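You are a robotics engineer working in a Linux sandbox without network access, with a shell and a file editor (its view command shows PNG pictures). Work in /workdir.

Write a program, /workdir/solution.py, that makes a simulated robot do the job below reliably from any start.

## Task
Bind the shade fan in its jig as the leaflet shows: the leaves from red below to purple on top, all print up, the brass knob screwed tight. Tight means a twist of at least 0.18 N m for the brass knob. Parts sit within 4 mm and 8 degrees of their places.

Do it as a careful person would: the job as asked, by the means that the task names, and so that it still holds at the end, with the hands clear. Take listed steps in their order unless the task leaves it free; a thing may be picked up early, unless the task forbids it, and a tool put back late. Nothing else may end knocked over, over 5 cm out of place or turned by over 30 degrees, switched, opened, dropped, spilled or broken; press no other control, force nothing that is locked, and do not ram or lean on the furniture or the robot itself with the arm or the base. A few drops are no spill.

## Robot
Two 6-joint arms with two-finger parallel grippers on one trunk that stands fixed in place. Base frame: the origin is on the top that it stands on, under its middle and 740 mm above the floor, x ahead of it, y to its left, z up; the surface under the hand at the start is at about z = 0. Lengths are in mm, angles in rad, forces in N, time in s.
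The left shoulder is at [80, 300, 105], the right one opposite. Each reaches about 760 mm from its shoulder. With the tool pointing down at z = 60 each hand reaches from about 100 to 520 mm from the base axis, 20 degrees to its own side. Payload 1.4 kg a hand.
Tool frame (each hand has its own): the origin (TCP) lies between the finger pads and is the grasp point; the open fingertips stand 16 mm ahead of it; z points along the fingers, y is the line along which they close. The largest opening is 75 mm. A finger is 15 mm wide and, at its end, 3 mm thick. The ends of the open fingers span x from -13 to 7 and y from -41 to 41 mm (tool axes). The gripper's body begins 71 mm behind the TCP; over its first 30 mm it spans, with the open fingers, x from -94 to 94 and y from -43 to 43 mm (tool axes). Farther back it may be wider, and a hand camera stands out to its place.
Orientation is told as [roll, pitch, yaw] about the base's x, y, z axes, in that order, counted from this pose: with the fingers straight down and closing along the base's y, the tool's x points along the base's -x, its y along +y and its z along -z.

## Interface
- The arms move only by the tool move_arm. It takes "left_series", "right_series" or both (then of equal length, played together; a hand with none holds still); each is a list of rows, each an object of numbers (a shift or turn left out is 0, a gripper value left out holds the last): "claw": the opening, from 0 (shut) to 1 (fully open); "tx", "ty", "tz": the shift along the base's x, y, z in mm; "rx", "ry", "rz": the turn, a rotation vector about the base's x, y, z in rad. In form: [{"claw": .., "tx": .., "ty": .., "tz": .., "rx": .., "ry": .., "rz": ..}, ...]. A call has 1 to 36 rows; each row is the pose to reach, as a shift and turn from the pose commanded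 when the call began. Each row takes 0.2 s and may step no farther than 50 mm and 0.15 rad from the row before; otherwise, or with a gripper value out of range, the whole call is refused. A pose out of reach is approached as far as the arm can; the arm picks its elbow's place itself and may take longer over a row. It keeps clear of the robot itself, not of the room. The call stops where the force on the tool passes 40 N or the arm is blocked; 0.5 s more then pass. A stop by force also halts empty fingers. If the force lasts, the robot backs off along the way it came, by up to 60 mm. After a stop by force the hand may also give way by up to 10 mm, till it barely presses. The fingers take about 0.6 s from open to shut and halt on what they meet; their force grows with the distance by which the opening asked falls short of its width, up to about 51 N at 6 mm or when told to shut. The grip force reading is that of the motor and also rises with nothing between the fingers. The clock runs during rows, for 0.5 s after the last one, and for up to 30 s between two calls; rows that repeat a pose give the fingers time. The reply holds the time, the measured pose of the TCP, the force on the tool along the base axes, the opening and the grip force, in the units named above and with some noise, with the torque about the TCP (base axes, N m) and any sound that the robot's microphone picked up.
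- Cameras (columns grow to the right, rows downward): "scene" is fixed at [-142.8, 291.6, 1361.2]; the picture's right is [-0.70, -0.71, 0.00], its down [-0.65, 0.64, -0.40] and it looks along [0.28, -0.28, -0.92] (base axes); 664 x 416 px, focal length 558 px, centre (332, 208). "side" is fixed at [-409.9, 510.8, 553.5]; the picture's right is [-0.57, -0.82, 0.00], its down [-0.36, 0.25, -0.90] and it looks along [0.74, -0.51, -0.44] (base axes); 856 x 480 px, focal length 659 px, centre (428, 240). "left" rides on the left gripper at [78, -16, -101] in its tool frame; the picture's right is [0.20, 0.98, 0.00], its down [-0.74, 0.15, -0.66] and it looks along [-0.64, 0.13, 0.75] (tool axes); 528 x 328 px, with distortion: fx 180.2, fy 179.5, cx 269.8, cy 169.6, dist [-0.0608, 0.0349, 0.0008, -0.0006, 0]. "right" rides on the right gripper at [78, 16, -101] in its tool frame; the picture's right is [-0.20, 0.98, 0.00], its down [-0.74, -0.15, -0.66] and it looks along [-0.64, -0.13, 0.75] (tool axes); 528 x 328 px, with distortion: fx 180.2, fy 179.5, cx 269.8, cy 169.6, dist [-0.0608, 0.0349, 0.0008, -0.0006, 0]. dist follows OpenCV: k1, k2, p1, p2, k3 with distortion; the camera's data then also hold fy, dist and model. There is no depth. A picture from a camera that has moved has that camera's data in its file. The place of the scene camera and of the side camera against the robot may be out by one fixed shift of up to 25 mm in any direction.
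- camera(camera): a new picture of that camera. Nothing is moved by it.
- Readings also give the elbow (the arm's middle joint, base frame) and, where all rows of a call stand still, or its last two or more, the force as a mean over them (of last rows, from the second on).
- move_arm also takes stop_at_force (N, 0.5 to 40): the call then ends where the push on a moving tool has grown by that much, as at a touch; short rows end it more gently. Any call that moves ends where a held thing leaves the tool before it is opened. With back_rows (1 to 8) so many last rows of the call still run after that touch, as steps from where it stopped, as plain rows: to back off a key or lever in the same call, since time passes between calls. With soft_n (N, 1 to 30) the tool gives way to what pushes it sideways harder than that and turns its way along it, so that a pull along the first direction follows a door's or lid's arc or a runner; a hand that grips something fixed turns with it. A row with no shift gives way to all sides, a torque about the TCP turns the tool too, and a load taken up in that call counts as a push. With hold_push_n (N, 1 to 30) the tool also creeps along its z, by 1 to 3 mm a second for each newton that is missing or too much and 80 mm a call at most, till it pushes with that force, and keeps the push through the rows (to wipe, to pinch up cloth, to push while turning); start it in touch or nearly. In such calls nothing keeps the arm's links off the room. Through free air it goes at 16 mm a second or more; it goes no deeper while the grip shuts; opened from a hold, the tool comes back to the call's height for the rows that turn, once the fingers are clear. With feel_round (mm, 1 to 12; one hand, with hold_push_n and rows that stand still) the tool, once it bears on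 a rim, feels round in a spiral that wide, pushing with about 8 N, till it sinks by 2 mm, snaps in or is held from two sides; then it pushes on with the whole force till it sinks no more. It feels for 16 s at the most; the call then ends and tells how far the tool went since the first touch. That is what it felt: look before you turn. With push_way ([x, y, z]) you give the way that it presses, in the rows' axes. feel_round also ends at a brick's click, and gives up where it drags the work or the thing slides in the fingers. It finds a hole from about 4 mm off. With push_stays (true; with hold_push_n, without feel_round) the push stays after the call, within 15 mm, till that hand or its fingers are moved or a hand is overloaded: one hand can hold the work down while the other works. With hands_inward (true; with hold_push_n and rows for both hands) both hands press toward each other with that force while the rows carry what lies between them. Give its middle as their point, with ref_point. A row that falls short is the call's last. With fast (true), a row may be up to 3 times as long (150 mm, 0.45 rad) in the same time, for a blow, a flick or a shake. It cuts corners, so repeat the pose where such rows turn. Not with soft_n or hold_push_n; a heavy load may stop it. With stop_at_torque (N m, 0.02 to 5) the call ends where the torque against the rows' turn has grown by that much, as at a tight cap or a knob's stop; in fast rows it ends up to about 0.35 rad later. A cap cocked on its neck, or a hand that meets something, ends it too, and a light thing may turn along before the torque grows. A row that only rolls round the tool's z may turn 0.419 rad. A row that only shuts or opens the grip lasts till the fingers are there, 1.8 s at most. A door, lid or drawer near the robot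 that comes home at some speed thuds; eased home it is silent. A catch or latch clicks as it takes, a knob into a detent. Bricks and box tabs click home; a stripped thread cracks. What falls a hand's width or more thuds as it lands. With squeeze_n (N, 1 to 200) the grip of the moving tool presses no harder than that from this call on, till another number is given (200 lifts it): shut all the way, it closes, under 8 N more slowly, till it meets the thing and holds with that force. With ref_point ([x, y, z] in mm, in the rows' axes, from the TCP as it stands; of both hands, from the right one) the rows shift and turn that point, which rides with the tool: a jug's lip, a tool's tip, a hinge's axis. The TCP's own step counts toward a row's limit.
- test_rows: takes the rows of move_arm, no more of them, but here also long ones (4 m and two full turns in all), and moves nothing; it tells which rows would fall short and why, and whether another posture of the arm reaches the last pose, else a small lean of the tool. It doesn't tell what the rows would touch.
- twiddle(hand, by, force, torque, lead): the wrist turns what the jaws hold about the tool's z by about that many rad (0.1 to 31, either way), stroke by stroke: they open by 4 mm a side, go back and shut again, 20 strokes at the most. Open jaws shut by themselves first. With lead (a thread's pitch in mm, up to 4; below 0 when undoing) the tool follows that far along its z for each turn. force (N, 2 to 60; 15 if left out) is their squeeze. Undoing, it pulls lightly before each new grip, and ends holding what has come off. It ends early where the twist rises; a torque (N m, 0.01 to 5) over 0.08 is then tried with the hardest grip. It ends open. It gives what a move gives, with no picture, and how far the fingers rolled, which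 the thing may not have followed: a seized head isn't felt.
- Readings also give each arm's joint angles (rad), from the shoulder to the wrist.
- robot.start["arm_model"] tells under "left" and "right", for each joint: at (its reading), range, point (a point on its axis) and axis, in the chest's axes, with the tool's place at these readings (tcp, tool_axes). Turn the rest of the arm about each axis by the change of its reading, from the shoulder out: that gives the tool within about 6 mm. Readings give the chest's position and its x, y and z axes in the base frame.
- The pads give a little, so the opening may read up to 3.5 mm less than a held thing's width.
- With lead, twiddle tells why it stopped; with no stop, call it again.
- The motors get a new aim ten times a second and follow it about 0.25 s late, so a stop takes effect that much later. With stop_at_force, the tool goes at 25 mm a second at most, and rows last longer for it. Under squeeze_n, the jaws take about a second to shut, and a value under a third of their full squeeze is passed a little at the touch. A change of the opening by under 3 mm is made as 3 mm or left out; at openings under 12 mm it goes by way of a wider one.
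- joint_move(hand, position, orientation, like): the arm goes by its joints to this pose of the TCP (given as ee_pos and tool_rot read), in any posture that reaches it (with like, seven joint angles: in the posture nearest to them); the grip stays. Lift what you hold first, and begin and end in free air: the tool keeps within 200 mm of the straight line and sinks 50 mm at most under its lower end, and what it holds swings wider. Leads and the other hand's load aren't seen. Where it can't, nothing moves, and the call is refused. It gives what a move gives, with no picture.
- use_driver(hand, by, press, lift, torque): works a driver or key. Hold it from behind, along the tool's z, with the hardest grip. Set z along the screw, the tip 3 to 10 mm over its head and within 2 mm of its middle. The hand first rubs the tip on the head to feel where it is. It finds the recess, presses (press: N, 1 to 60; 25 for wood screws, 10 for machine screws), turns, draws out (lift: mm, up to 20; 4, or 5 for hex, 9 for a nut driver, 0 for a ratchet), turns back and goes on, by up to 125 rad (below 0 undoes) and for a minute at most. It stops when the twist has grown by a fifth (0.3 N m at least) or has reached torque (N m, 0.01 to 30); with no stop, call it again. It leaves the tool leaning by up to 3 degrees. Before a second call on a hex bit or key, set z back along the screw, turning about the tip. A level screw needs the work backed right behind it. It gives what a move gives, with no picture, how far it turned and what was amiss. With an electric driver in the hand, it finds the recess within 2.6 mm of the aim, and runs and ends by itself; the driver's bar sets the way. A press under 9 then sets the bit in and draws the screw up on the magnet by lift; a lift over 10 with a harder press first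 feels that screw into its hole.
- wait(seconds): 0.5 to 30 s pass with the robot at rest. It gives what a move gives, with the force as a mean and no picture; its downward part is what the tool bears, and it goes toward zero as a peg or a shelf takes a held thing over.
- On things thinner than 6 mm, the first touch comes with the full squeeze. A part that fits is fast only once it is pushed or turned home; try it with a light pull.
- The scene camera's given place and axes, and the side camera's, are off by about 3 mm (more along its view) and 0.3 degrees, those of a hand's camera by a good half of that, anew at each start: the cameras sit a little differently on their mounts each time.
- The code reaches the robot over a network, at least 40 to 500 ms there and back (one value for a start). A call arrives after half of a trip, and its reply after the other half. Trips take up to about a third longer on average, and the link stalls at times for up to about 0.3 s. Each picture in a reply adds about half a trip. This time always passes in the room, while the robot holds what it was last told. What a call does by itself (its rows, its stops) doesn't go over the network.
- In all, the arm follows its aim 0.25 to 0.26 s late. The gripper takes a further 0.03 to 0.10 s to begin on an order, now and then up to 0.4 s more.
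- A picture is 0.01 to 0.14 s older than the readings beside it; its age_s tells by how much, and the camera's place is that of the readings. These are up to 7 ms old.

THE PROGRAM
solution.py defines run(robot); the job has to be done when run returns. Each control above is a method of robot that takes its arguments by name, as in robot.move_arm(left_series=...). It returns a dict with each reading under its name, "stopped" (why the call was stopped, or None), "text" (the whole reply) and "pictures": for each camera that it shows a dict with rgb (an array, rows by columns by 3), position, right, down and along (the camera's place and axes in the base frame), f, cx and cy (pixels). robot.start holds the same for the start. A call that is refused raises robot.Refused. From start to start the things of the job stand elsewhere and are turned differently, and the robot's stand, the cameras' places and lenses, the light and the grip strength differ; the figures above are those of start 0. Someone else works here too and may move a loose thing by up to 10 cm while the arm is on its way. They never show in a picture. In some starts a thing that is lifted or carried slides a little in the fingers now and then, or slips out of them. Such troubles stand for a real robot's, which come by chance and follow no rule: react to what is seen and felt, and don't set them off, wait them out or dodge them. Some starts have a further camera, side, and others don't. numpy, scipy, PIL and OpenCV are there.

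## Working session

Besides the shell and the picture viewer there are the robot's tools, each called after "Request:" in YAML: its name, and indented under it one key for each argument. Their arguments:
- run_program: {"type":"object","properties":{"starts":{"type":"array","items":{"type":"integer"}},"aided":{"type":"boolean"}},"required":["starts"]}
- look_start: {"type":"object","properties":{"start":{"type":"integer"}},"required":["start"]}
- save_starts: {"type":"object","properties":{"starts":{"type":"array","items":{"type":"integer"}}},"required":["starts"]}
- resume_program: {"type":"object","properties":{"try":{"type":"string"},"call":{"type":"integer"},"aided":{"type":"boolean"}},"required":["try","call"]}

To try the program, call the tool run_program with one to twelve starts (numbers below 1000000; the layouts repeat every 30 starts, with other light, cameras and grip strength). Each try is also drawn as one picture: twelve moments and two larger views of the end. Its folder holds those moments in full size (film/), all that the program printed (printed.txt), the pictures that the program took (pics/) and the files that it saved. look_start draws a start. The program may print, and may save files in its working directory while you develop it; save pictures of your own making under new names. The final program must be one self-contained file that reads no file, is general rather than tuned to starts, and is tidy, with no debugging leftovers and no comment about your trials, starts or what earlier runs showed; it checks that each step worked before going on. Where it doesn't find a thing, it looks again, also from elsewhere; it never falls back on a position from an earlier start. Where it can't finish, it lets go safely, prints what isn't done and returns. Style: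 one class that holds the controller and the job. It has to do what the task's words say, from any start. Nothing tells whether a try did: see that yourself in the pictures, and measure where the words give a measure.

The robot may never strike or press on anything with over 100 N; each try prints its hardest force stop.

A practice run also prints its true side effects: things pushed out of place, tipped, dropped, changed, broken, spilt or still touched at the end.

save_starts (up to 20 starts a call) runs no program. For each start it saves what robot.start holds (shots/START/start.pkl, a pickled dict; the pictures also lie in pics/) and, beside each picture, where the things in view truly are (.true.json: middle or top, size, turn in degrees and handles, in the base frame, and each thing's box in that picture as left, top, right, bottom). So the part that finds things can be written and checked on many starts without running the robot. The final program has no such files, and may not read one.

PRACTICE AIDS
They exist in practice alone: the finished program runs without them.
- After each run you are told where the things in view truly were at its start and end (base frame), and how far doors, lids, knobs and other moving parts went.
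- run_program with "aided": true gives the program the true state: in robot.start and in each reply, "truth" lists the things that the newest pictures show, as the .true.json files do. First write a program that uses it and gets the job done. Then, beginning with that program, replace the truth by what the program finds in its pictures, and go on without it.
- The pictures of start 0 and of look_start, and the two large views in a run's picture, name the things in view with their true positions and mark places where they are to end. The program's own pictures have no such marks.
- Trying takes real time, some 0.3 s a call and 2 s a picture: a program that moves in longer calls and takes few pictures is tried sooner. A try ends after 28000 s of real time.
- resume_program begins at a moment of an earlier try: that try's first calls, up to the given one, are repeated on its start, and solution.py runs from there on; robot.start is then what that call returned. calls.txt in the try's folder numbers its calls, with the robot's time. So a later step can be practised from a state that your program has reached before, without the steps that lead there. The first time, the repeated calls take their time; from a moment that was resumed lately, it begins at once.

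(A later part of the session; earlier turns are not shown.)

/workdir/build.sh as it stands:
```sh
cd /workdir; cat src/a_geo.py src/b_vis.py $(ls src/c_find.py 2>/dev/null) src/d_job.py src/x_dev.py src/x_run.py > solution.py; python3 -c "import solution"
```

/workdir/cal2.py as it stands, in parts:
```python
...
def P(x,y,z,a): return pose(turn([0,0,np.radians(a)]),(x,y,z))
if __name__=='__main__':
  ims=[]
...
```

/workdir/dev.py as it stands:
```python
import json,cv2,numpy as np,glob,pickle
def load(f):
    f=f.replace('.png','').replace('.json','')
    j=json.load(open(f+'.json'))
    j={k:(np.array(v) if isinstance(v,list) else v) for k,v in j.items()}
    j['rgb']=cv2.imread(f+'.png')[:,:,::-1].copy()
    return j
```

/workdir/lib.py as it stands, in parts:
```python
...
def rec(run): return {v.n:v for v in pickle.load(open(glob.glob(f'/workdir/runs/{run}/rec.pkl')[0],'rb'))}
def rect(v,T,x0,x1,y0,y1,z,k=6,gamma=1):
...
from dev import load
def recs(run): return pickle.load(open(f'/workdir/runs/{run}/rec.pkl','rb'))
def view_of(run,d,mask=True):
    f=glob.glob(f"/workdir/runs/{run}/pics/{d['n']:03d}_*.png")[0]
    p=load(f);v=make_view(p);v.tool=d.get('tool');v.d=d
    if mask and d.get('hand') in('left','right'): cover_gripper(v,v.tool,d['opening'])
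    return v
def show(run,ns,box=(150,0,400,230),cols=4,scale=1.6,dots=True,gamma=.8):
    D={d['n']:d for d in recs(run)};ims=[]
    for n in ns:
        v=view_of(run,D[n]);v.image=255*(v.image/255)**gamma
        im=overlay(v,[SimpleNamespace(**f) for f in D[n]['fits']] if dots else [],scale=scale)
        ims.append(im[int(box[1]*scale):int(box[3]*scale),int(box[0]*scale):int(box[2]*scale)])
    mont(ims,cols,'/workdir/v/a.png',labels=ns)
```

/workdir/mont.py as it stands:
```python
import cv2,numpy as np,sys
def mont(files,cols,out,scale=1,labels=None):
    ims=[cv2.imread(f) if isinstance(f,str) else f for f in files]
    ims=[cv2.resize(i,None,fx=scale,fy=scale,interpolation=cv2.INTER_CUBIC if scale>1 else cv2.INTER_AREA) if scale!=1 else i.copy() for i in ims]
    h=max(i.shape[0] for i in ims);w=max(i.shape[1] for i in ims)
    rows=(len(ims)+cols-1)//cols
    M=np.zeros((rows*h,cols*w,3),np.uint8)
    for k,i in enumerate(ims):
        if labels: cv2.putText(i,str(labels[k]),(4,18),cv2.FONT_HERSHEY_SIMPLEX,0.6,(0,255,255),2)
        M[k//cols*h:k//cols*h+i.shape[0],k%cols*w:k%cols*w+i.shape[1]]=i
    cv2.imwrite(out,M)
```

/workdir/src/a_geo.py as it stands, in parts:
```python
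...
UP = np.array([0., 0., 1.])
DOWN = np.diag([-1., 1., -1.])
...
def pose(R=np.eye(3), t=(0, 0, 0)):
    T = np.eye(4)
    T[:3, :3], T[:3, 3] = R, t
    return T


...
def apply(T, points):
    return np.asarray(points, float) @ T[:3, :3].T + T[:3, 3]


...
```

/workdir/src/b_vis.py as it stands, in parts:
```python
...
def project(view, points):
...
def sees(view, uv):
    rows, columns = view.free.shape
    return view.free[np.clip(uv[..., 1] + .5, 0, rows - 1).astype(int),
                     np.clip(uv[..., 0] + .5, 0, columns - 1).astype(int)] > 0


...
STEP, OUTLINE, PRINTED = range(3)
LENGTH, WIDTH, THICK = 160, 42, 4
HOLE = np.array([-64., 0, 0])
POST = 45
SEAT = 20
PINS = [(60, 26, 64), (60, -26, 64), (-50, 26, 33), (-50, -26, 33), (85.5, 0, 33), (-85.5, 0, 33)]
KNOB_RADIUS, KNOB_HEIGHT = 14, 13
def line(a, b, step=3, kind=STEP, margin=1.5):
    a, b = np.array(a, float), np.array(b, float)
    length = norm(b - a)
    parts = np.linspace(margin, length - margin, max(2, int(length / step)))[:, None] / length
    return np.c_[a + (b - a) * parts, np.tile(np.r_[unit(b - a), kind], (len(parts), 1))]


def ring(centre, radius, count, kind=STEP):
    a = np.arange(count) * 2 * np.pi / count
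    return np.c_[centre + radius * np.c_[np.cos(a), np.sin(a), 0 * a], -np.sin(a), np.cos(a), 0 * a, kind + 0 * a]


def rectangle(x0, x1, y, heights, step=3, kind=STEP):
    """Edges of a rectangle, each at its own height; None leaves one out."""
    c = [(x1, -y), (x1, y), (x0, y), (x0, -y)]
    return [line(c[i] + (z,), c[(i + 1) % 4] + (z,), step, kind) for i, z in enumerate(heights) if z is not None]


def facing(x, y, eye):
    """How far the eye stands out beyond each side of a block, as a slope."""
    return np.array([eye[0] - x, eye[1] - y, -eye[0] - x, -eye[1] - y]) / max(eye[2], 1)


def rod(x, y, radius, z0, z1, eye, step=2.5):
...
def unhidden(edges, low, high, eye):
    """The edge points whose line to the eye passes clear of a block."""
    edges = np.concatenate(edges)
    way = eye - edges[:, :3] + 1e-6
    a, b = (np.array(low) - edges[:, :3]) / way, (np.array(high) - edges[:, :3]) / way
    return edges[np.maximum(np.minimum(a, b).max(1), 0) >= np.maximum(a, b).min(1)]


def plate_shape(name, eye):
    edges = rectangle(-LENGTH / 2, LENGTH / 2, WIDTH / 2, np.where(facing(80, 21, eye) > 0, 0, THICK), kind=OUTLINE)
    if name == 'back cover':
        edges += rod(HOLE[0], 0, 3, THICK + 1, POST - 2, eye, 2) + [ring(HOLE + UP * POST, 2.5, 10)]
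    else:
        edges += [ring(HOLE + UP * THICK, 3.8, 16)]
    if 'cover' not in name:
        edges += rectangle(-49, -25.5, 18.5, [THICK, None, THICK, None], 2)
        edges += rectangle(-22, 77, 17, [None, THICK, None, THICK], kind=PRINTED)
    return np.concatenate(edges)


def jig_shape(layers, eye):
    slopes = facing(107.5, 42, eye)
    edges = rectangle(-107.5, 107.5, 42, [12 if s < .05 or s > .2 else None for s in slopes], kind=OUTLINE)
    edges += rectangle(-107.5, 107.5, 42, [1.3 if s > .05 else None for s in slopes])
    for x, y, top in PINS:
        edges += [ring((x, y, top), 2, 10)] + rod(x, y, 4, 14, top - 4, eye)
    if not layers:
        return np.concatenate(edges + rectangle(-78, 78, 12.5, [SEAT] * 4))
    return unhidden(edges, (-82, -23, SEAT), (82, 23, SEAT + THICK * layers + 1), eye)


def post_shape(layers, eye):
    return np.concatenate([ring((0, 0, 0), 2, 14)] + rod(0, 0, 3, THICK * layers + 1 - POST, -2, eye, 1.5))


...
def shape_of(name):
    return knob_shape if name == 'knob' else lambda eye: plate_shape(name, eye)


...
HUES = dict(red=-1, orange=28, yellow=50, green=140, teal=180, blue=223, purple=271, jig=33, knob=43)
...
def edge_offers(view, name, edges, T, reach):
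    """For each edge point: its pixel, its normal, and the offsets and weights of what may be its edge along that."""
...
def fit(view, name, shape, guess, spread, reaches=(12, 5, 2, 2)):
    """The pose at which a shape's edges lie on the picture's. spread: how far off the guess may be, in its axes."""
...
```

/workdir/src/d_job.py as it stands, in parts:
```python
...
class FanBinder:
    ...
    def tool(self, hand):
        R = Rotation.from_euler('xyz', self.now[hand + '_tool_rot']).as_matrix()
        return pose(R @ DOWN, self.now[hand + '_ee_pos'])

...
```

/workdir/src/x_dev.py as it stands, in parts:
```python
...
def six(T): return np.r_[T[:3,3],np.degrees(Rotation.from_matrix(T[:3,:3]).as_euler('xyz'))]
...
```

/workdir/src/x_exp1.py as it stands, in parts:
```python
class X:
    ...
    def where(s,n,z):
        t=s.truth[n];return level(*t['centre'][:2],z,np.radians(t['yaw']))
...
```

```bash
cd /workdir; python3 - <<'E'
s=open('lib.py').read()
s=s.replace("def recs(run): return pickle.load(open(f'/workdir/runs/{run}/rec.pkl','rb'))","""def recs(run):
    R=pickle.load(open(f'/workdir/runs/{run}/rec.pkl','rb'))
    fs=sorted(f for f in glob.glob(f'/workdir/runs/{run}/pics/*.png') if '/000_' not in f)
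    fs.sort(key=lambda f:int(f.split('/')[-1].split('_')[0]))
    for d,f in zip(R[::-1],fs[::-1]): d['file']=f
    return R""").replace("""    f=glob.glob(f"/workdir/runs/{run}/pics/{d['n']:03d}_*.png")[0]
    p=load(f)""","    p=load(d['file'])")
open('lib.py','w').write(s)
E
python3 -c "
from lib import *
show('009_start29',[185,187,195,198,200,202],box=(180,0,370,200),cols=3,scale=2.7)"
```

```text
(no output)
```

View /workdir/v/a.png

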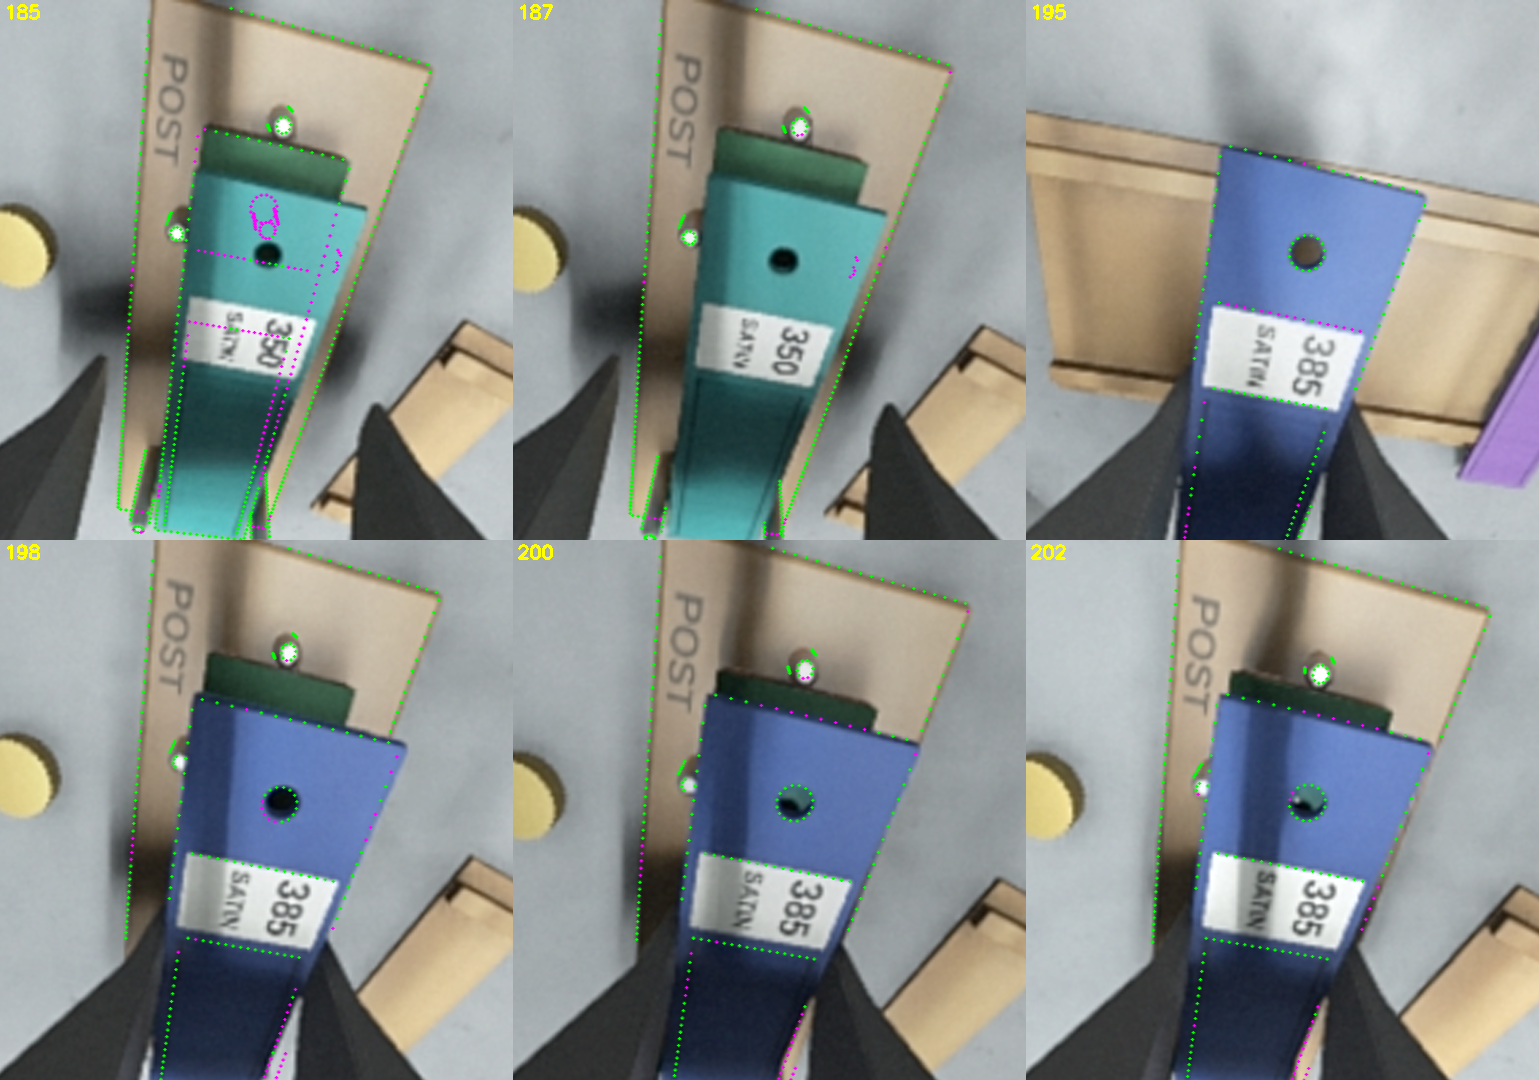

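```bash
cd /workdir; sed 's/  */ /g' runs/009_start29/log.txt | awk '/PLAN teal/,/PLAN blue/' | cut -c1-135 | tail -22; grep -h 'plunged\| down' runs/009_start29/log.txt | sed 's/  */ /g' | cut -c1-120 | head -10
cat > t6.py <<'E'
# bundle adjustment of model measures: residual regression
from lib import *
import sys
def run_ba(items,shapefn,p0,names,iters=3):
    p=np.array(p0,float)
    for it in range(iters):
        H=np.zeros((len(p),len(p)));g=np.zeros(len(p));sh=[]
        for k,(v,name,T,arg) in enumerate(items):
            f=fit(v,name,lambda e:shapefn(p,arg,e),T,(.05,.05,.05,5,5,5),(3,2,2));items[k]=(v,name,f.pose,arg);sh.append(f.share)
            if f.share<.3: continue
            eye=apply(inv(f.pose),v.pose[:3,3]);E=shapefn(p,arg,eye)
            uv,n,off,w=edge_offers(v,name,E,f.pose,2)
            t=w/(1+(off/.8)**2)**2;b=t.argmax(1);i=np.arange(len(b));t=t[i,b]*sees(v,uv);r=off[i,b]
            P=apply(f.pose,E[:,:3]);sl=np.stack([((project(v,P+.1*e)-uv)*n).sum(1)*10 for e in np.eye(3)],1)
            J=np.c_[np.cross(P-f.pose[:3,3],sl),sl];A=[]
            ok=True
            for j in range(len(p)):
                q=p.copy();q[j]+=.01;E2=shapefn(q,arg,eye)
                if len(E2)!=len(E): ok=False;break
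                A.append(((project(v,apply(f.pose,E2[:,:3]))-uv)*n).sum(1)*100)
            if not ok: continue
            A=np.array(A).T;W=t[:,None];K=inv(J.T@(W*J)+1e-3*np.eye(6));B=A.T@(W*J)
            H+=A.T@(W*A)-B@K@B.T;g+=A.T@(t*r)-B@K@(J.T@(t*r))
        p+=1.3*np.linalg.solve(H+3*np.eye(len(p)),g)
        print('%.3f'%np.mean(sh),' '.join('%s=%.2f'%(a,b) for a,b in zip(names,p)))
    return p
def leaf(p,name,eye):
    e=rectangle(-80,80,21,np.where(facing(80,21,eye)>0,4-p[0],4),kind=OUTLINE)+[ring((p[1],0,4),p[2],16)]
    e+=[line((p[3],-18,4),(p[3],18,4),2.1),line((p[4],-18,4),(p[4],18,4),2.1)]+rectangle(-48,-26,p[5],[None,4,None,4],2.1)
    e+=rectangle(-22,77,p[6],[None,4,None,4],2.9,kind=PRINTED)
    return np.concatenate(e)
def jig(p,layers,eye):
    s=facing(107.5,42,eye)
    def rc(x,y,H,kind=STEP):
        c=[(x,-y),(x,y),(-x,y),(-x,-y)];N=(28,70,28,70)
        return [line(c[i]+(z,),c[(i+1)%4]+(z,),norm(np.subtract(c[i],c[(i+1)%4]))/(N[i]+.5),kind) for i,z in enumerate(H) if z is not None]
    e=rc(p[0],p[1],[p[2] if a<.05 or a>.2 else None for a in s],OUTLINE)+rc(p[0],p[1],[0 if a>.2 else None for a in s])
    for x,y,top in[(p[3],p[4],64),(p[3],-p[4],64),(p[5],p[4],p[6]),(p[5],-p[4],p[6]),(p[7],0,p[6]),(-p[7],0,p[6])]:
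        e+=[ring((x,y,top),p[8],10)]+rod(x,y,p[9],14,60.1 if top==64 else 29.1,eye)
    if not layers: return np.concatenate(e+rc(p[10],p[11],[p[12]]*4))
    return unhidden(e,(-82,-23,20),(82,23,23+4*layers),eye)
if __name__=='__main__':
  L=[];Jg=[]
  for run in sys.argv[1:]:
    for d in recs(run):
        f=d['fits'][0]
        if f['name'] in HUES and f['name'] not in('jig','knob') and f['share']>.6 and len(d['fits'])==1: L.append((view_of(run,d),f['name'],f['pose'],0))
        if f['name']=='jig' and f['share']>.6: Jg.append((view_of(run,d),'jig',f['pose'],d['layers']))
  print(len(L),len(Jg))
  run_ba(L,leaf,[4,-64,3.8,-49,-25.5,18.5,17],'thick hole r l0 l1 ly line'.split())
  run_ba(Jg,jig,[107.5,42,11.5,60,26,-50,33,85.5,2,4,78,12.5,21],'bx by bz tallx piny shortx shortz endx rtop r sx sy sz'.split(),5)
E
python3 t6.py 009_start0 009_start29 009_start5
```

```text
167 231 fit teal [306.4 385.8 81. 0.5 2. -86.4] d [ 0.1 -0. 0.1 -0.2 -0. 0. ] 139 0.70
167 231 fit jig [307.5 385.7 -0.5 0.5 2. -86.6] d [-0.8 -0.1 0.1 0. 0.1 -0.1] 76 0.79
167 231 over [-3. -0.5 81.4 0. -0. 0.2]
169 233 fit teal [307. 385.8 68.4 0. 2. -86.4] d [-0.1 -0. -0.1 -0.2 0. 0. ] 140 0.70
169 233 fit jig [307.2 386.4 -0.1 0.5 2.1 -86.5] d [-0.7 -0.3 0.3 0.1 0.1 0.1] 89 0.73
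169 233 on [-0.8 -0.3] 4.24 [ 0.5 68.6] [-2. 0.4 68.5 -0.5 -0.1 0.1]
171 236 fit teal [305.7 385. 68.5 0.2 2.1 -86.6] d [-0.1 0. -0.1 -0.1 0.1 -0. ] 133 0.66
171 236 fit jig [307.2 386.3 0.2 0.6 2.1 -86.5] d [0.1 0. 0.3 0.1 0. 0. ] 80 0.84
171 236 on [-0.2 -1.3] 4.00 [-1. 68.3] [-1.3 -0.9 68.3 -0.4 -0.1 -0.1]
173 239 fit teal [306. 385.6 69. 0.2 2. -86.3] d [ 0. 0. -0. -0.1 -0. -0. ] 135 0.67
173 239 fit jig [307.4 386.3 0.4 0.6 2.2 -86.6] d [ 0. 0.2 0.1 0. 0.1 -0.1] 80 0.82
173 239 on [-0.9 -1.5] 4.22 [-0.5 68.8] [-2.1 -0.7 68.6 -0.4 -0.2 0.2]
175 242 fit teal [306.7 385. 69.6 0.5 2.4 -86.6] d [ 0. -0. 0.1 -0.1 -0. 0. ] 134 0.67
175 242 fit jig [307.1 385.9 0.5 0.6 2.2 -86.5] d [ 0.3 -0.3 0.1 -0. 0. 0.1] 85 0.69
175 242 on [-0.5 -0.3] 5.05 [ 0.1 69. ] [-1.8 0.2 69.1 -0.1 0.1 -0.1]
177 244 fit teal [305.7 384.4 61.4 -1.9 2. -86.6] d [ 0.2 -0. 0.6 -0.1 0.8 0. ] 135 0.68
177 244 fit jig [306.6 386.2 0.1 0.5 2.4 -86.4] d [-0.3 -0.5 -0.4 -0.2 0.1 0.1] 90 0.76
177 244 plunged [-0. -0.2 -3.3] [-0.7 -0.5 61.3 -2.3 -0.3 -0.2] [-0.4, -1.1, 3.2]
179 245 fit teal [306.4 387.5 52.5 1.5 2.8 -86.3] d [-2. 0. 1. 0.2 0.3 0.2] 72 0.36
179 245 fit jig [307. 386.2 0.1 0.5 2.3 -86.4] d [ 0. 0.3 0. 0.1 -0.1 -0. ] 114 0.83
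179 245 down 43.90 [ -2.7 0. -11.3] [-3.4 -0. 52.3 1. 0.6 0.1] [0.9, 0.0, 5.4]
181 248 PLAN blue left [-20. 0. 11. 180. 0. 180.]
28 39 down [-2.2 -0.2 23.1 0.5 0.2 -0.2]
53 73 plunged [ 0.3 -0.5 -8.3] [-0.8 -1. 57.1 -2.3 -1. 0.2] [0.3, 0.1, 0.4]
55 75 down 25.51 [ -0.1 -0.4 -34.7] [-1.3 -0.8 29.4 0.4 0. 0.3] [0.7, -0.9, 1.7]
82 114 plunged [ 0.8 -1.6 -9.9] [ 0.3 -2. 54.7 -3.1 0.1 0.6] [-1.3, 0.4, 0.0]
84 116 down 34.77 [ 0.2 -0.3 -28.7] [-0.3 -1.1 36.4 0.5 -0.3 0.2] [0.8, -0.8, 1.7]
109 147 plunged [ 1.1 -1. -10.6] [ 0.2 -1.7 55.2 -3.3 -0.6 0.6] [0.1, -0.5, -1.0]
111 148 down 36.99 [ -0.2 -0.6 -26.9] [-1.1 -1.1 38.5 0.3 -0.2 0.9] [2.0, 0.3, -0.1]
146 202 plunged [ 0.5 -1.1 -9.6] [-0.3 -1.2 57.7 -2.8 -1.5 -0.2] [-1.3, -0.5, -0.6]
148 203 down 43.77 [ -0.7 -0.5 -20.2] [-1.5 -0.4 45.6 0.1 -0. -0.1] [0.7, 0.4, -0.2]
177 244 plunged [-0. -0.2 -3.3] [-0.7 -0.5 61.3 -2.3 -0.3 -0.2] [-0.4, -1.1, 3.2]
42 59
0.754 thick=4.01 hole=-64.31 r=3.63 l0=-48.72 l1=-26.06 ly=18.34 line=16.30
0.875 thick=4.24 hole=-64.50 r=3.58 l0=-48.79 l1=-26.23 ly=18.32 line=16.29
0.876 thick=4.36 hole=-64.57 r=3.58 l0=-48.81 l1=-26.23 ly=18.32 line=16.30
0.742 bx=107.73 by=42.28 bz=11.17 tallx=60.02 piny=25.94 shortx=-50.01 shortz=33.38 endx=85.09 rtop=2.06 r=3.90 sx=77.81 sy=12.53 sz=20.85
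0.766 bx=107.86 by=42.52 bz=11.04 tallx=60.04 piny=25.89 shortx=-49.94 shortz=33.50 endx=84.96 rtop=2.08 r=3.88 sx=77.70 sy=12.56 sz=21.00
0.780 bx=107.93 by=42.63 bz=11.04 tallx=60.11 piny=25.86 shortx=-49.86 shortz=33.48 endx=84.94 rtop=2.08 r=3.88 sx=77.62 sy=12.54 sz=21.12
0.784 bx=107.99 by=42.68 bz=11.15 tallx=60.13 piny=25.85 shortx=-49.86 shortz=33.52 endx=84.96 rtop=2.08 r=3.88 sx=77.61 sy=12.54 sz=21.23
0.785 bx=108.02 by=42.71 bz=11.16 tallx=60.17 piny=25.85 shortx=-49.83 shortz=33.53 endx=84.98 rtop=2.08 r=3.88 sx=77.58 sy=12.52 sz=21.29
```

```bash
cd /workdir; cat > t7.py <<'E'
from t6 import *
L=[];F=[];Jg=[]
for run in '009_start0 009_start29 009_start5'.split():
    for d in recs(run):
        for f in d['fits']:
            if f['name']=='back cover' and f['share']>.6 and not f['held']: L.append((view_of(run,d),f['name'],f['pose'],0))
            if f['name']=='front cover' and f['share']>.5: F.append((view_of(run,d),f['name'],f['pose'],0))
def back(p,name,eye):
    e=rectangle(-80,80,21,np.where(facing(80,21,eye)>0,0,4),kind=OUTLINE)+[ring((p[0],0,p[1]),p[2],16)]+rod(p[0],0,p[3],5,43,eye,2)
    return np.concatenate(e)
print(len(L));run_ba(L,back,[-64,45,2.3,3],'x h rt r'.split())
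ims=[rect(v,T,-90,90,-28,28,4,4.4,.7) for v,_,T,_ in F[:3]]+[rect(v,T,-90,90,-28,28,4,4.4,1) for v,_,T,_ in L[1:3]]
D={d['n']:d for d in recs('009_start29')}
z=[cv2.resize(view_of('009_start29',D[n]).image[y:y+50,x:x+40,::-1].astype(np.uint8),None,fx=4.9,fy=4.9,interpolation=cv2.INTER_CUBIC) for n,x,y in((150,255,70),(175,255,70),(177,255,70),(179,255,70))]
ims.append(np.hstack(z))
mont(ims,2,'v/a.png')
E
python3 t7.py
```

```text
8
0.812 x=-64.12 h=44.81 rt=2.17 r=2.84
0.828 x=-64.26 h=44.78 rt=1.94 r=2.79
0.836 x=-64.34 h=44.79 rt=1.79 r=2.78Traceback (most recent call last):
  File "/workdir/t7.py", line 14, in <module>
    z=[cv2.resize(view_of('009_start29',D[n]).image[y:y+50,x:x+40,::-1].astype(np.uint8),None,fx=4.9,fy=4.9,interpolation=cv2.INTER_CUBIC) for n,x,y in((150,255,70),(175,255,70),(177,255,70),(179,255,70))]
                                        ~^^^
KeyError: 150
```

```bash
cd /workdir; sed -i 's/((150,255,70),/((154,255,60),/; s/^print(len(L));run_ba.*$//' t7.py; python3 t7.py
```

```text
(no output)
```

View /workdir/v/a.png

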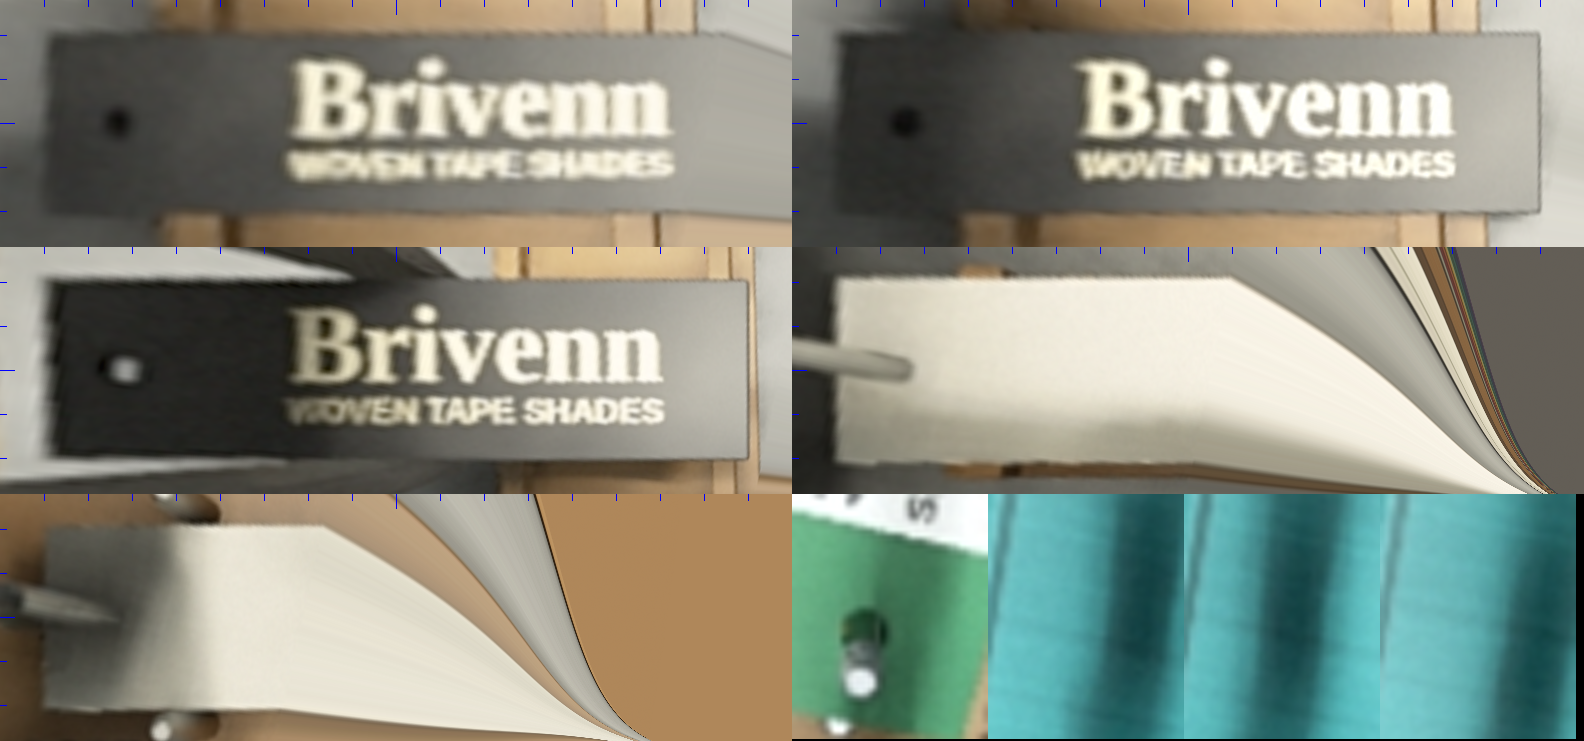

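```bash
cd /workdir; python3 -c "
from lib import *
show('009_start29',[175,177,179],box=(200,0,370,250),cols=3,scale=3,gamma=.55)"
```

```text
(no output)
```

View /workdir/v/a.png

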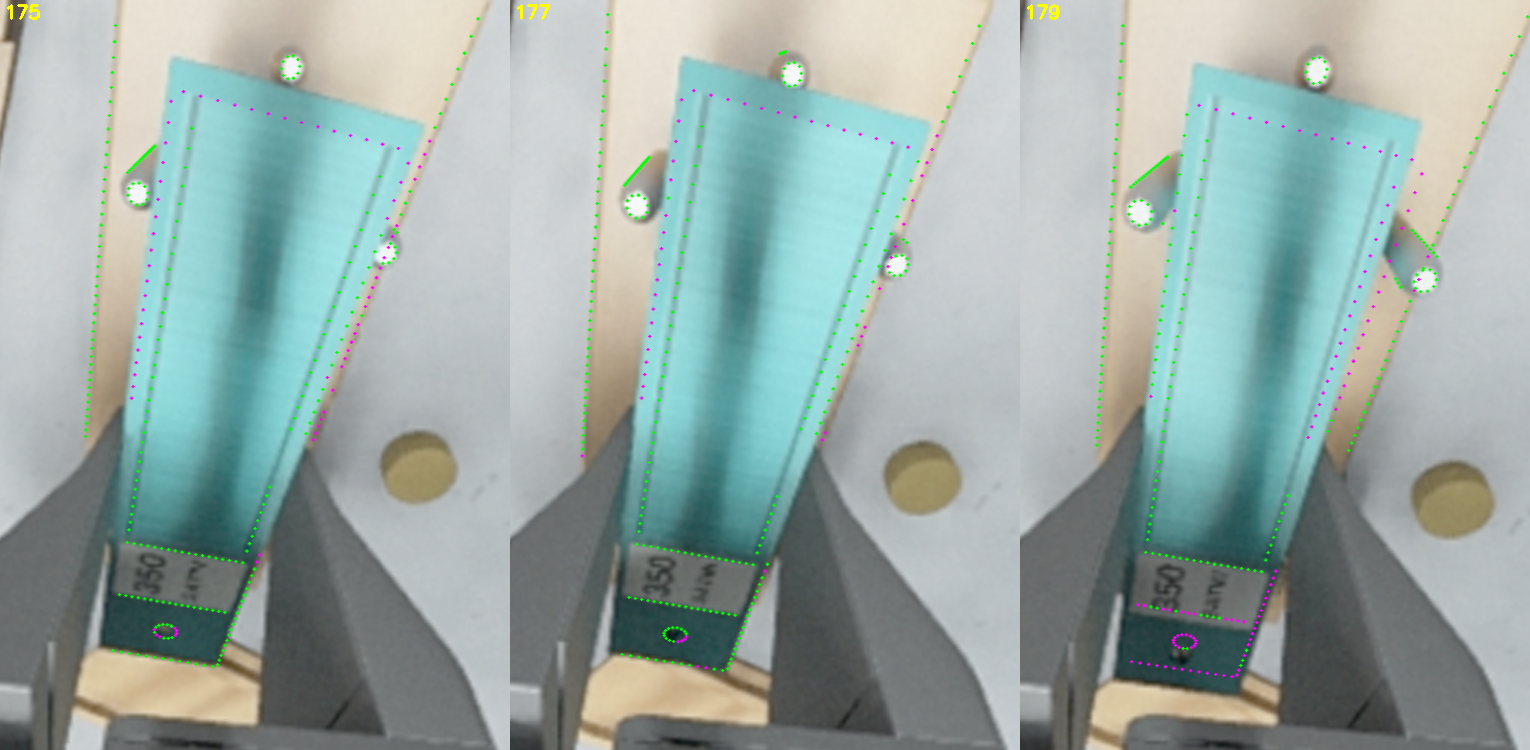

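```bash
cd /workdir; python3 - <<'E'
s=open('src/b_vis.py').read()
for a,b in[("HOLE = np.array([-64., 0, 0])","HOLE = np.array([-64.4, 0, 0])"),("SEAT = 20","SEAT = 22"),
("PINS = [(60, 26, 64), (60, -26, 64), (-50, 26, 33), (-50, -26, 33), (85.5, 0, 33), (-85.5, 0, 33)]","PINS = [(60, 25.8, 64.5), (60, -25.8, 64.5), (-49.8, 25.8, 34), (-49.8, -25.8, 34), (84.8, 0, 34), (-84.8, 0, 34)]"),
("rod(HOLE[0], 0, 3, THICK + 1, POST - 2, eye, 2) + [ring(HOLE + UP * POST, 2.5, 10)]","rod(HOLE[0], 0, 2.8, THICK + 1, POST - 2, eye, 2) + [ring(HOLE + UP * POST, 1.9, 10)]"),
("THICK, 3.8, 16","THICK, 3.6, 20"),("rectangle(-49, -25.5, 18.5, [THICK, None, THICK, None], 2)","rectangle(-48.8, -26.2, 18.3, [THICK] * 4)"),
("rectangle(-22, 77, 17, [None, THICK, None, THICK], kind=PRINTED)","rectangle(-22, 77, 16.3, [None, THICK, None, THICK], 4, PRINTED)"),
("facing(107.5, 42, eye)","facing(107.6, 42.5, eye)"),("rectangle(-107.5, 107.5, 42, [12 if","rectangle(-107.6, 107.6, 42.5, [11.8 if"),("rectangle(-107.5, 107.5, 42, [1.3 if","rectangle(-107.6, 107.6, 42.5, [.5 if"),
("rod(x, y, 4, 14,","rod(x, y, 3.9, 14,"),("rectangle(-78, 78, 12.5,","rectangle(-77.4, 77.4, 12.5,"),("rod(0, 0, 3, THICK","rod(0, 0, 2.8, THICK"),
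("""    edges = rectangle(-LENGTH / 2, LENGTH / 2, WIDTH / 2, np.where(facing(80, 21, eye) > 0, 0, THICK), kind=OUTLINE)
""","""    heights = np.where(facing(LENGTH / 2, WIDTH / 2, eye) > 0, 0, THICK)
    edges = rectangle(-LENGTH / 2, LENGTH / 2, WIDTH / 2, heights, kind=OUTLINE)
    edges += edges[::2]
""")]:
    assert a in s,a
    s=s.replace(a,b)
open('src/b_vis.py','w').write(s)
E
cat > t8.py <<'E'
from lib import *
import sys
for run in sys.argv[1:]:
    last=None;out=[]
    for d in recs(run):
        f=d['fits'][0]
        if f['held'] and f['name']!='jig':
            v=view_of(run,d)
            g=fit(v,f['name'],shape_of(f['name']),f['pose'],(.04,.06,.03,6,3,4),(14,5,2,2))
            H=inv(v.tool@pose(DOWN))@g.pose
            if f['name']!=last: out=[];print();print(f['name'][:6],six(H),end=' ');H0=H
            last=f['name'];e=inv(H0)@H
            print('|%.2f'%g.share,'%.1f %.1f %.1f'%tuple(apply(e,HOLE)-HOLE),end=' ')
E
python3 t8.py 009_start0 009_start29 | cut -c1-230 | sed 's/  */ /g'
```

```text
back c [ -78.3 0.7 -8.9 -0.6 -20.5 -178.3] |0.61 0.0 0.0 0.0 |0.64 -11.6 0.2 -0.5 |0.66 -13.3 0.2 0.1 |0.64 -13.1 -0.0 0.9 |0.65 -14.6 0.1 0.5 |0.72 -11.6 0.1 0.2 |0.89 -12.1 0.1 0.2 
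red [ -2.4 2.8 -10.6 0.5 -20.2 -180. ] |0.86 0.0 0.0 -0.0 |0.86 -0.0 -0.0 -0.0 |0.86 -0.1 -0.0 -0.1 |0.81 -0.0 -0.0 -0.1 |0.79 0.0 0.1 -0.0 
orange [ -0.4 2.8 -8.8 0.9 -0.1 -179.7] |0.87 -0.0 0.0 -0.0 |0.85 -0.4 -0.0 -0.3 |0.83 -0.3 -0.0 -0.2 |0.82 -0.3 0.0 2.2 |0.85 1.0 0.4 16.0 
yellow [ 0.9 2.8 -9.4 0.3 -0.4 -179.7] |0.84 0.0 0.0 0.0 |0.89 -0.1 -0.0 -0.1 |0.88 -0.1 -0.0 -0.0 |0.86 0.2 0.1 7.5 |0.84 0.4 0.2 10.9 
green [ 0.1 2.7 -9.7 0. -10.3 -179.6] |0.86 -0.0 -0.0 0.0 |0.86 -0.1 0.0 -0.1 |0.84 -0.1 0.0 -0.1 |0.85 -0.1 0.0 -0.1 |0.85 -0.1 0.0 -0.1 |0.87 -0.0 -0.0 1.5 |0.80 0.7 -0.1 2.0 
teal [ 2.3 2.8 -9.4 1.1 -0.5 -179.9] |0.88 0.0 0.0 0.0 |0.83 -0.0 0.1 -0.0 |0.84 -0.0 -0.0 0.0 |0.83 0.0 -0.0 0.0 |0.83 0.0 -0.0 0.0 |0.85 0.0 -0.0 0.0 |0.84 0.0 -0.0 0.0 |0.81 -0.0 -0.1 0.0 |0.84 0.0 -0.0 0.0 
blue [ 0.9 2.8 -10.6 0.3 -0.7 -179.9] |0.87 0.0 0.0 0.0 |0.86 -0.1 -0.0 -0.0 |0.80 -0.1 0.0 -0.0 |0.84 -0.1 -0.0 -0.0 |0.82 -0.1 -0.0 0.0 |0.83 -0.1 -0.0 -0.0 
purple [ 1.4 2.8 -9.5 0.9 -0.1 -179.7] |0.87 0.0 -0.0 -0.0 |0.83 -0.4 -0.0 -0.4 |0.82 -0.1 -0.0 -0.1 |0.80 -0.4 -0.1 -0.4 
front [ 1.8 2.7 -12.5 -0.7 -3.9 -179.3] |0.82 0.0 0.0 0.0 |0.77 0.4 -0.1 0.2 |0.69 0.1 -0.2 0.3 |0.74 1.6 -0.4 1.0 |0.71 3.3 -0.6 1.8 |0.71 0.9 -0.3 0.8 
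back c [-66. -1.1 -34.5 -0.7 -0. 179.7] |0.89 -0.0 -0.0 0.0 |0.94 -2.1 -0.1 -0.1 |0.94 -2.1 -0.1 -0.1 |0.94 -2.1 -0.1 0.0 |0.94 -2.0 -0.1 0.1 |0.94 -2.1 -0.1 -0.1 |0.95 -2.1 -0.0 -0.1 
red [ 2.3 -1.3 -10. -0.5 -0.4 179.9] |0.86 0.0 -0.0 -0.0 |0.88 -0.0 -0.1 -5.3 |0.88 -0.0 -0.2 -5.3 |0.87 -0.0 -0.1 -5.3 |0.82 -0.0 -0.1 -4.8 |0.81 -0.1 -0.2 -4.7 
orange [19.6 -1.3 -9.4 1.1 0.3 -0. ] |0.88 0.0 0.0 -0.0 |0.82 -0.0 0.0 -0.1 |0.84 0.0 0.0 -0.1 |0.83 -0.1 0.0 0.1 |0.82 -0.1 0.0 0.1 |0.79 -0.0 0.0 0.1 |0.81 -0.1 -0.0 0.3 
yellow [ 19.3 -1.3 -11. 1. 0.7 -0.1] |0.89 0.0 -0.0 0.0 |0.84 0.2 0.1 -0.5 |0.84 0.1 -0.0 -0.2 |0.84 0.1 -0.0 -0.2 |0.82 0.0 -0.0 -0.1 |0.85 0.1 -0.0 -0.1 
green [ 1. -1.2 -8.7 -1.8 -0.7 179.8] |0.85 -0.0 -0.0 0.0 |0.82 0.1 -0.0 0.1 |0.82 0.0 -0.1 0.1 |0.81 -0.1 -0.1 -0.0 |0.81 0.0 -0.1 0.0 |0.82 -0.1 -0.1 -0.0 |0.84 -0.0 -0.1 0.0 |0.81 -0.1 -0.1 -0.0 |0.84 -0.0 -0.1 -0.0 |0.81
teal [ 3.2 -1.2 -9.2 -1.8 -0.3 179.9] |0.85 0.0 0.0 0.0 |0.87 0.0 -0.1 -0.0 |0.88 -0.0 -0.1 -0.0 |0.88 0.0 -0.2 0.0 |0.87 0.0 -0.2 0.0 |0.86 -0.0 -0.1 0.0 |0.87 -0.0 -0.2 1.6 |0.86 0.3 -0.5 10.2 
blue [ 18.8 -1.2 -10.7 1.9 -0. 0. ] |0.88 0.0 0.0 0.0 |0.83 0.5 0.2 3.8 |0.79 0.5 0.1 3.7 |0.79 0.4 0.1 3.9 |0.79 0.5 0.2 4.0 
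purple [ 20.6 -1.2 -10. 1.1 -0. 0.1] |0.88 0.0 -0.0 -0.0 |0.81 -0.1 -0.0 0.2 |0.83 -0.0 0.0 0.0 |0.82 0.0 -0.1 -0.4 |0.82 -0.1 0.0 0.1 |0.83 -0.1 0.0 0.1 |0.83 -0.2 0.1 0.4 |0.82 -0.1 0.0 0.2 |0.83 0.0 0.1 1.0 |0.82 0.1 0.
front [ 1. -1.5 -11.3 -0.6 1. 179.7] |0.82 0.0 -0.0 0.0 |0.80 0.1 -0.0 0.1 |0.82 0.1 0.0 0.2 |0.79 0.2 -0.1 0.3 |0.80 0.1 -0.1 1.6 |0.80 0.2 -0.3 7.2 |0.79 0.3 -0.3 7.9 
```

```bash
cd /workdir && ls && wc -l src/* && cat build.sh
```

```text
D.npy
an1.py
an2.py
arm0.py
ba.py
build.sh
cal.py
cal2.py
cal_jig.py
crop.py
ctl0.py
dev.py
feas.py
fing.py
kin.py
lib.py
mont.py
pics
plot.py
runs
shots
solution.py
src
start0
t1.py
t2.py
t3.py
t4.py
t5.py
t6.py
t7.py
t8.py
tab.py
tr.py
v
vis0.py
xbase.py
zoom.py
  122 src/a_geo.py
  246 src/b_vis.py
  273 src/d_job.py
   12 src/x_dev.py
  105 src/x_exp1.py
   32 src/x_run.py
  790 total
cd /workdir; cat src/a_geo.py src/b_vis.py $(ls src/c_find.py 2>/dev/null) src/d_job.py src/x_dev.py src/x_run.py > solution.py; python3 -c "import solution"
```

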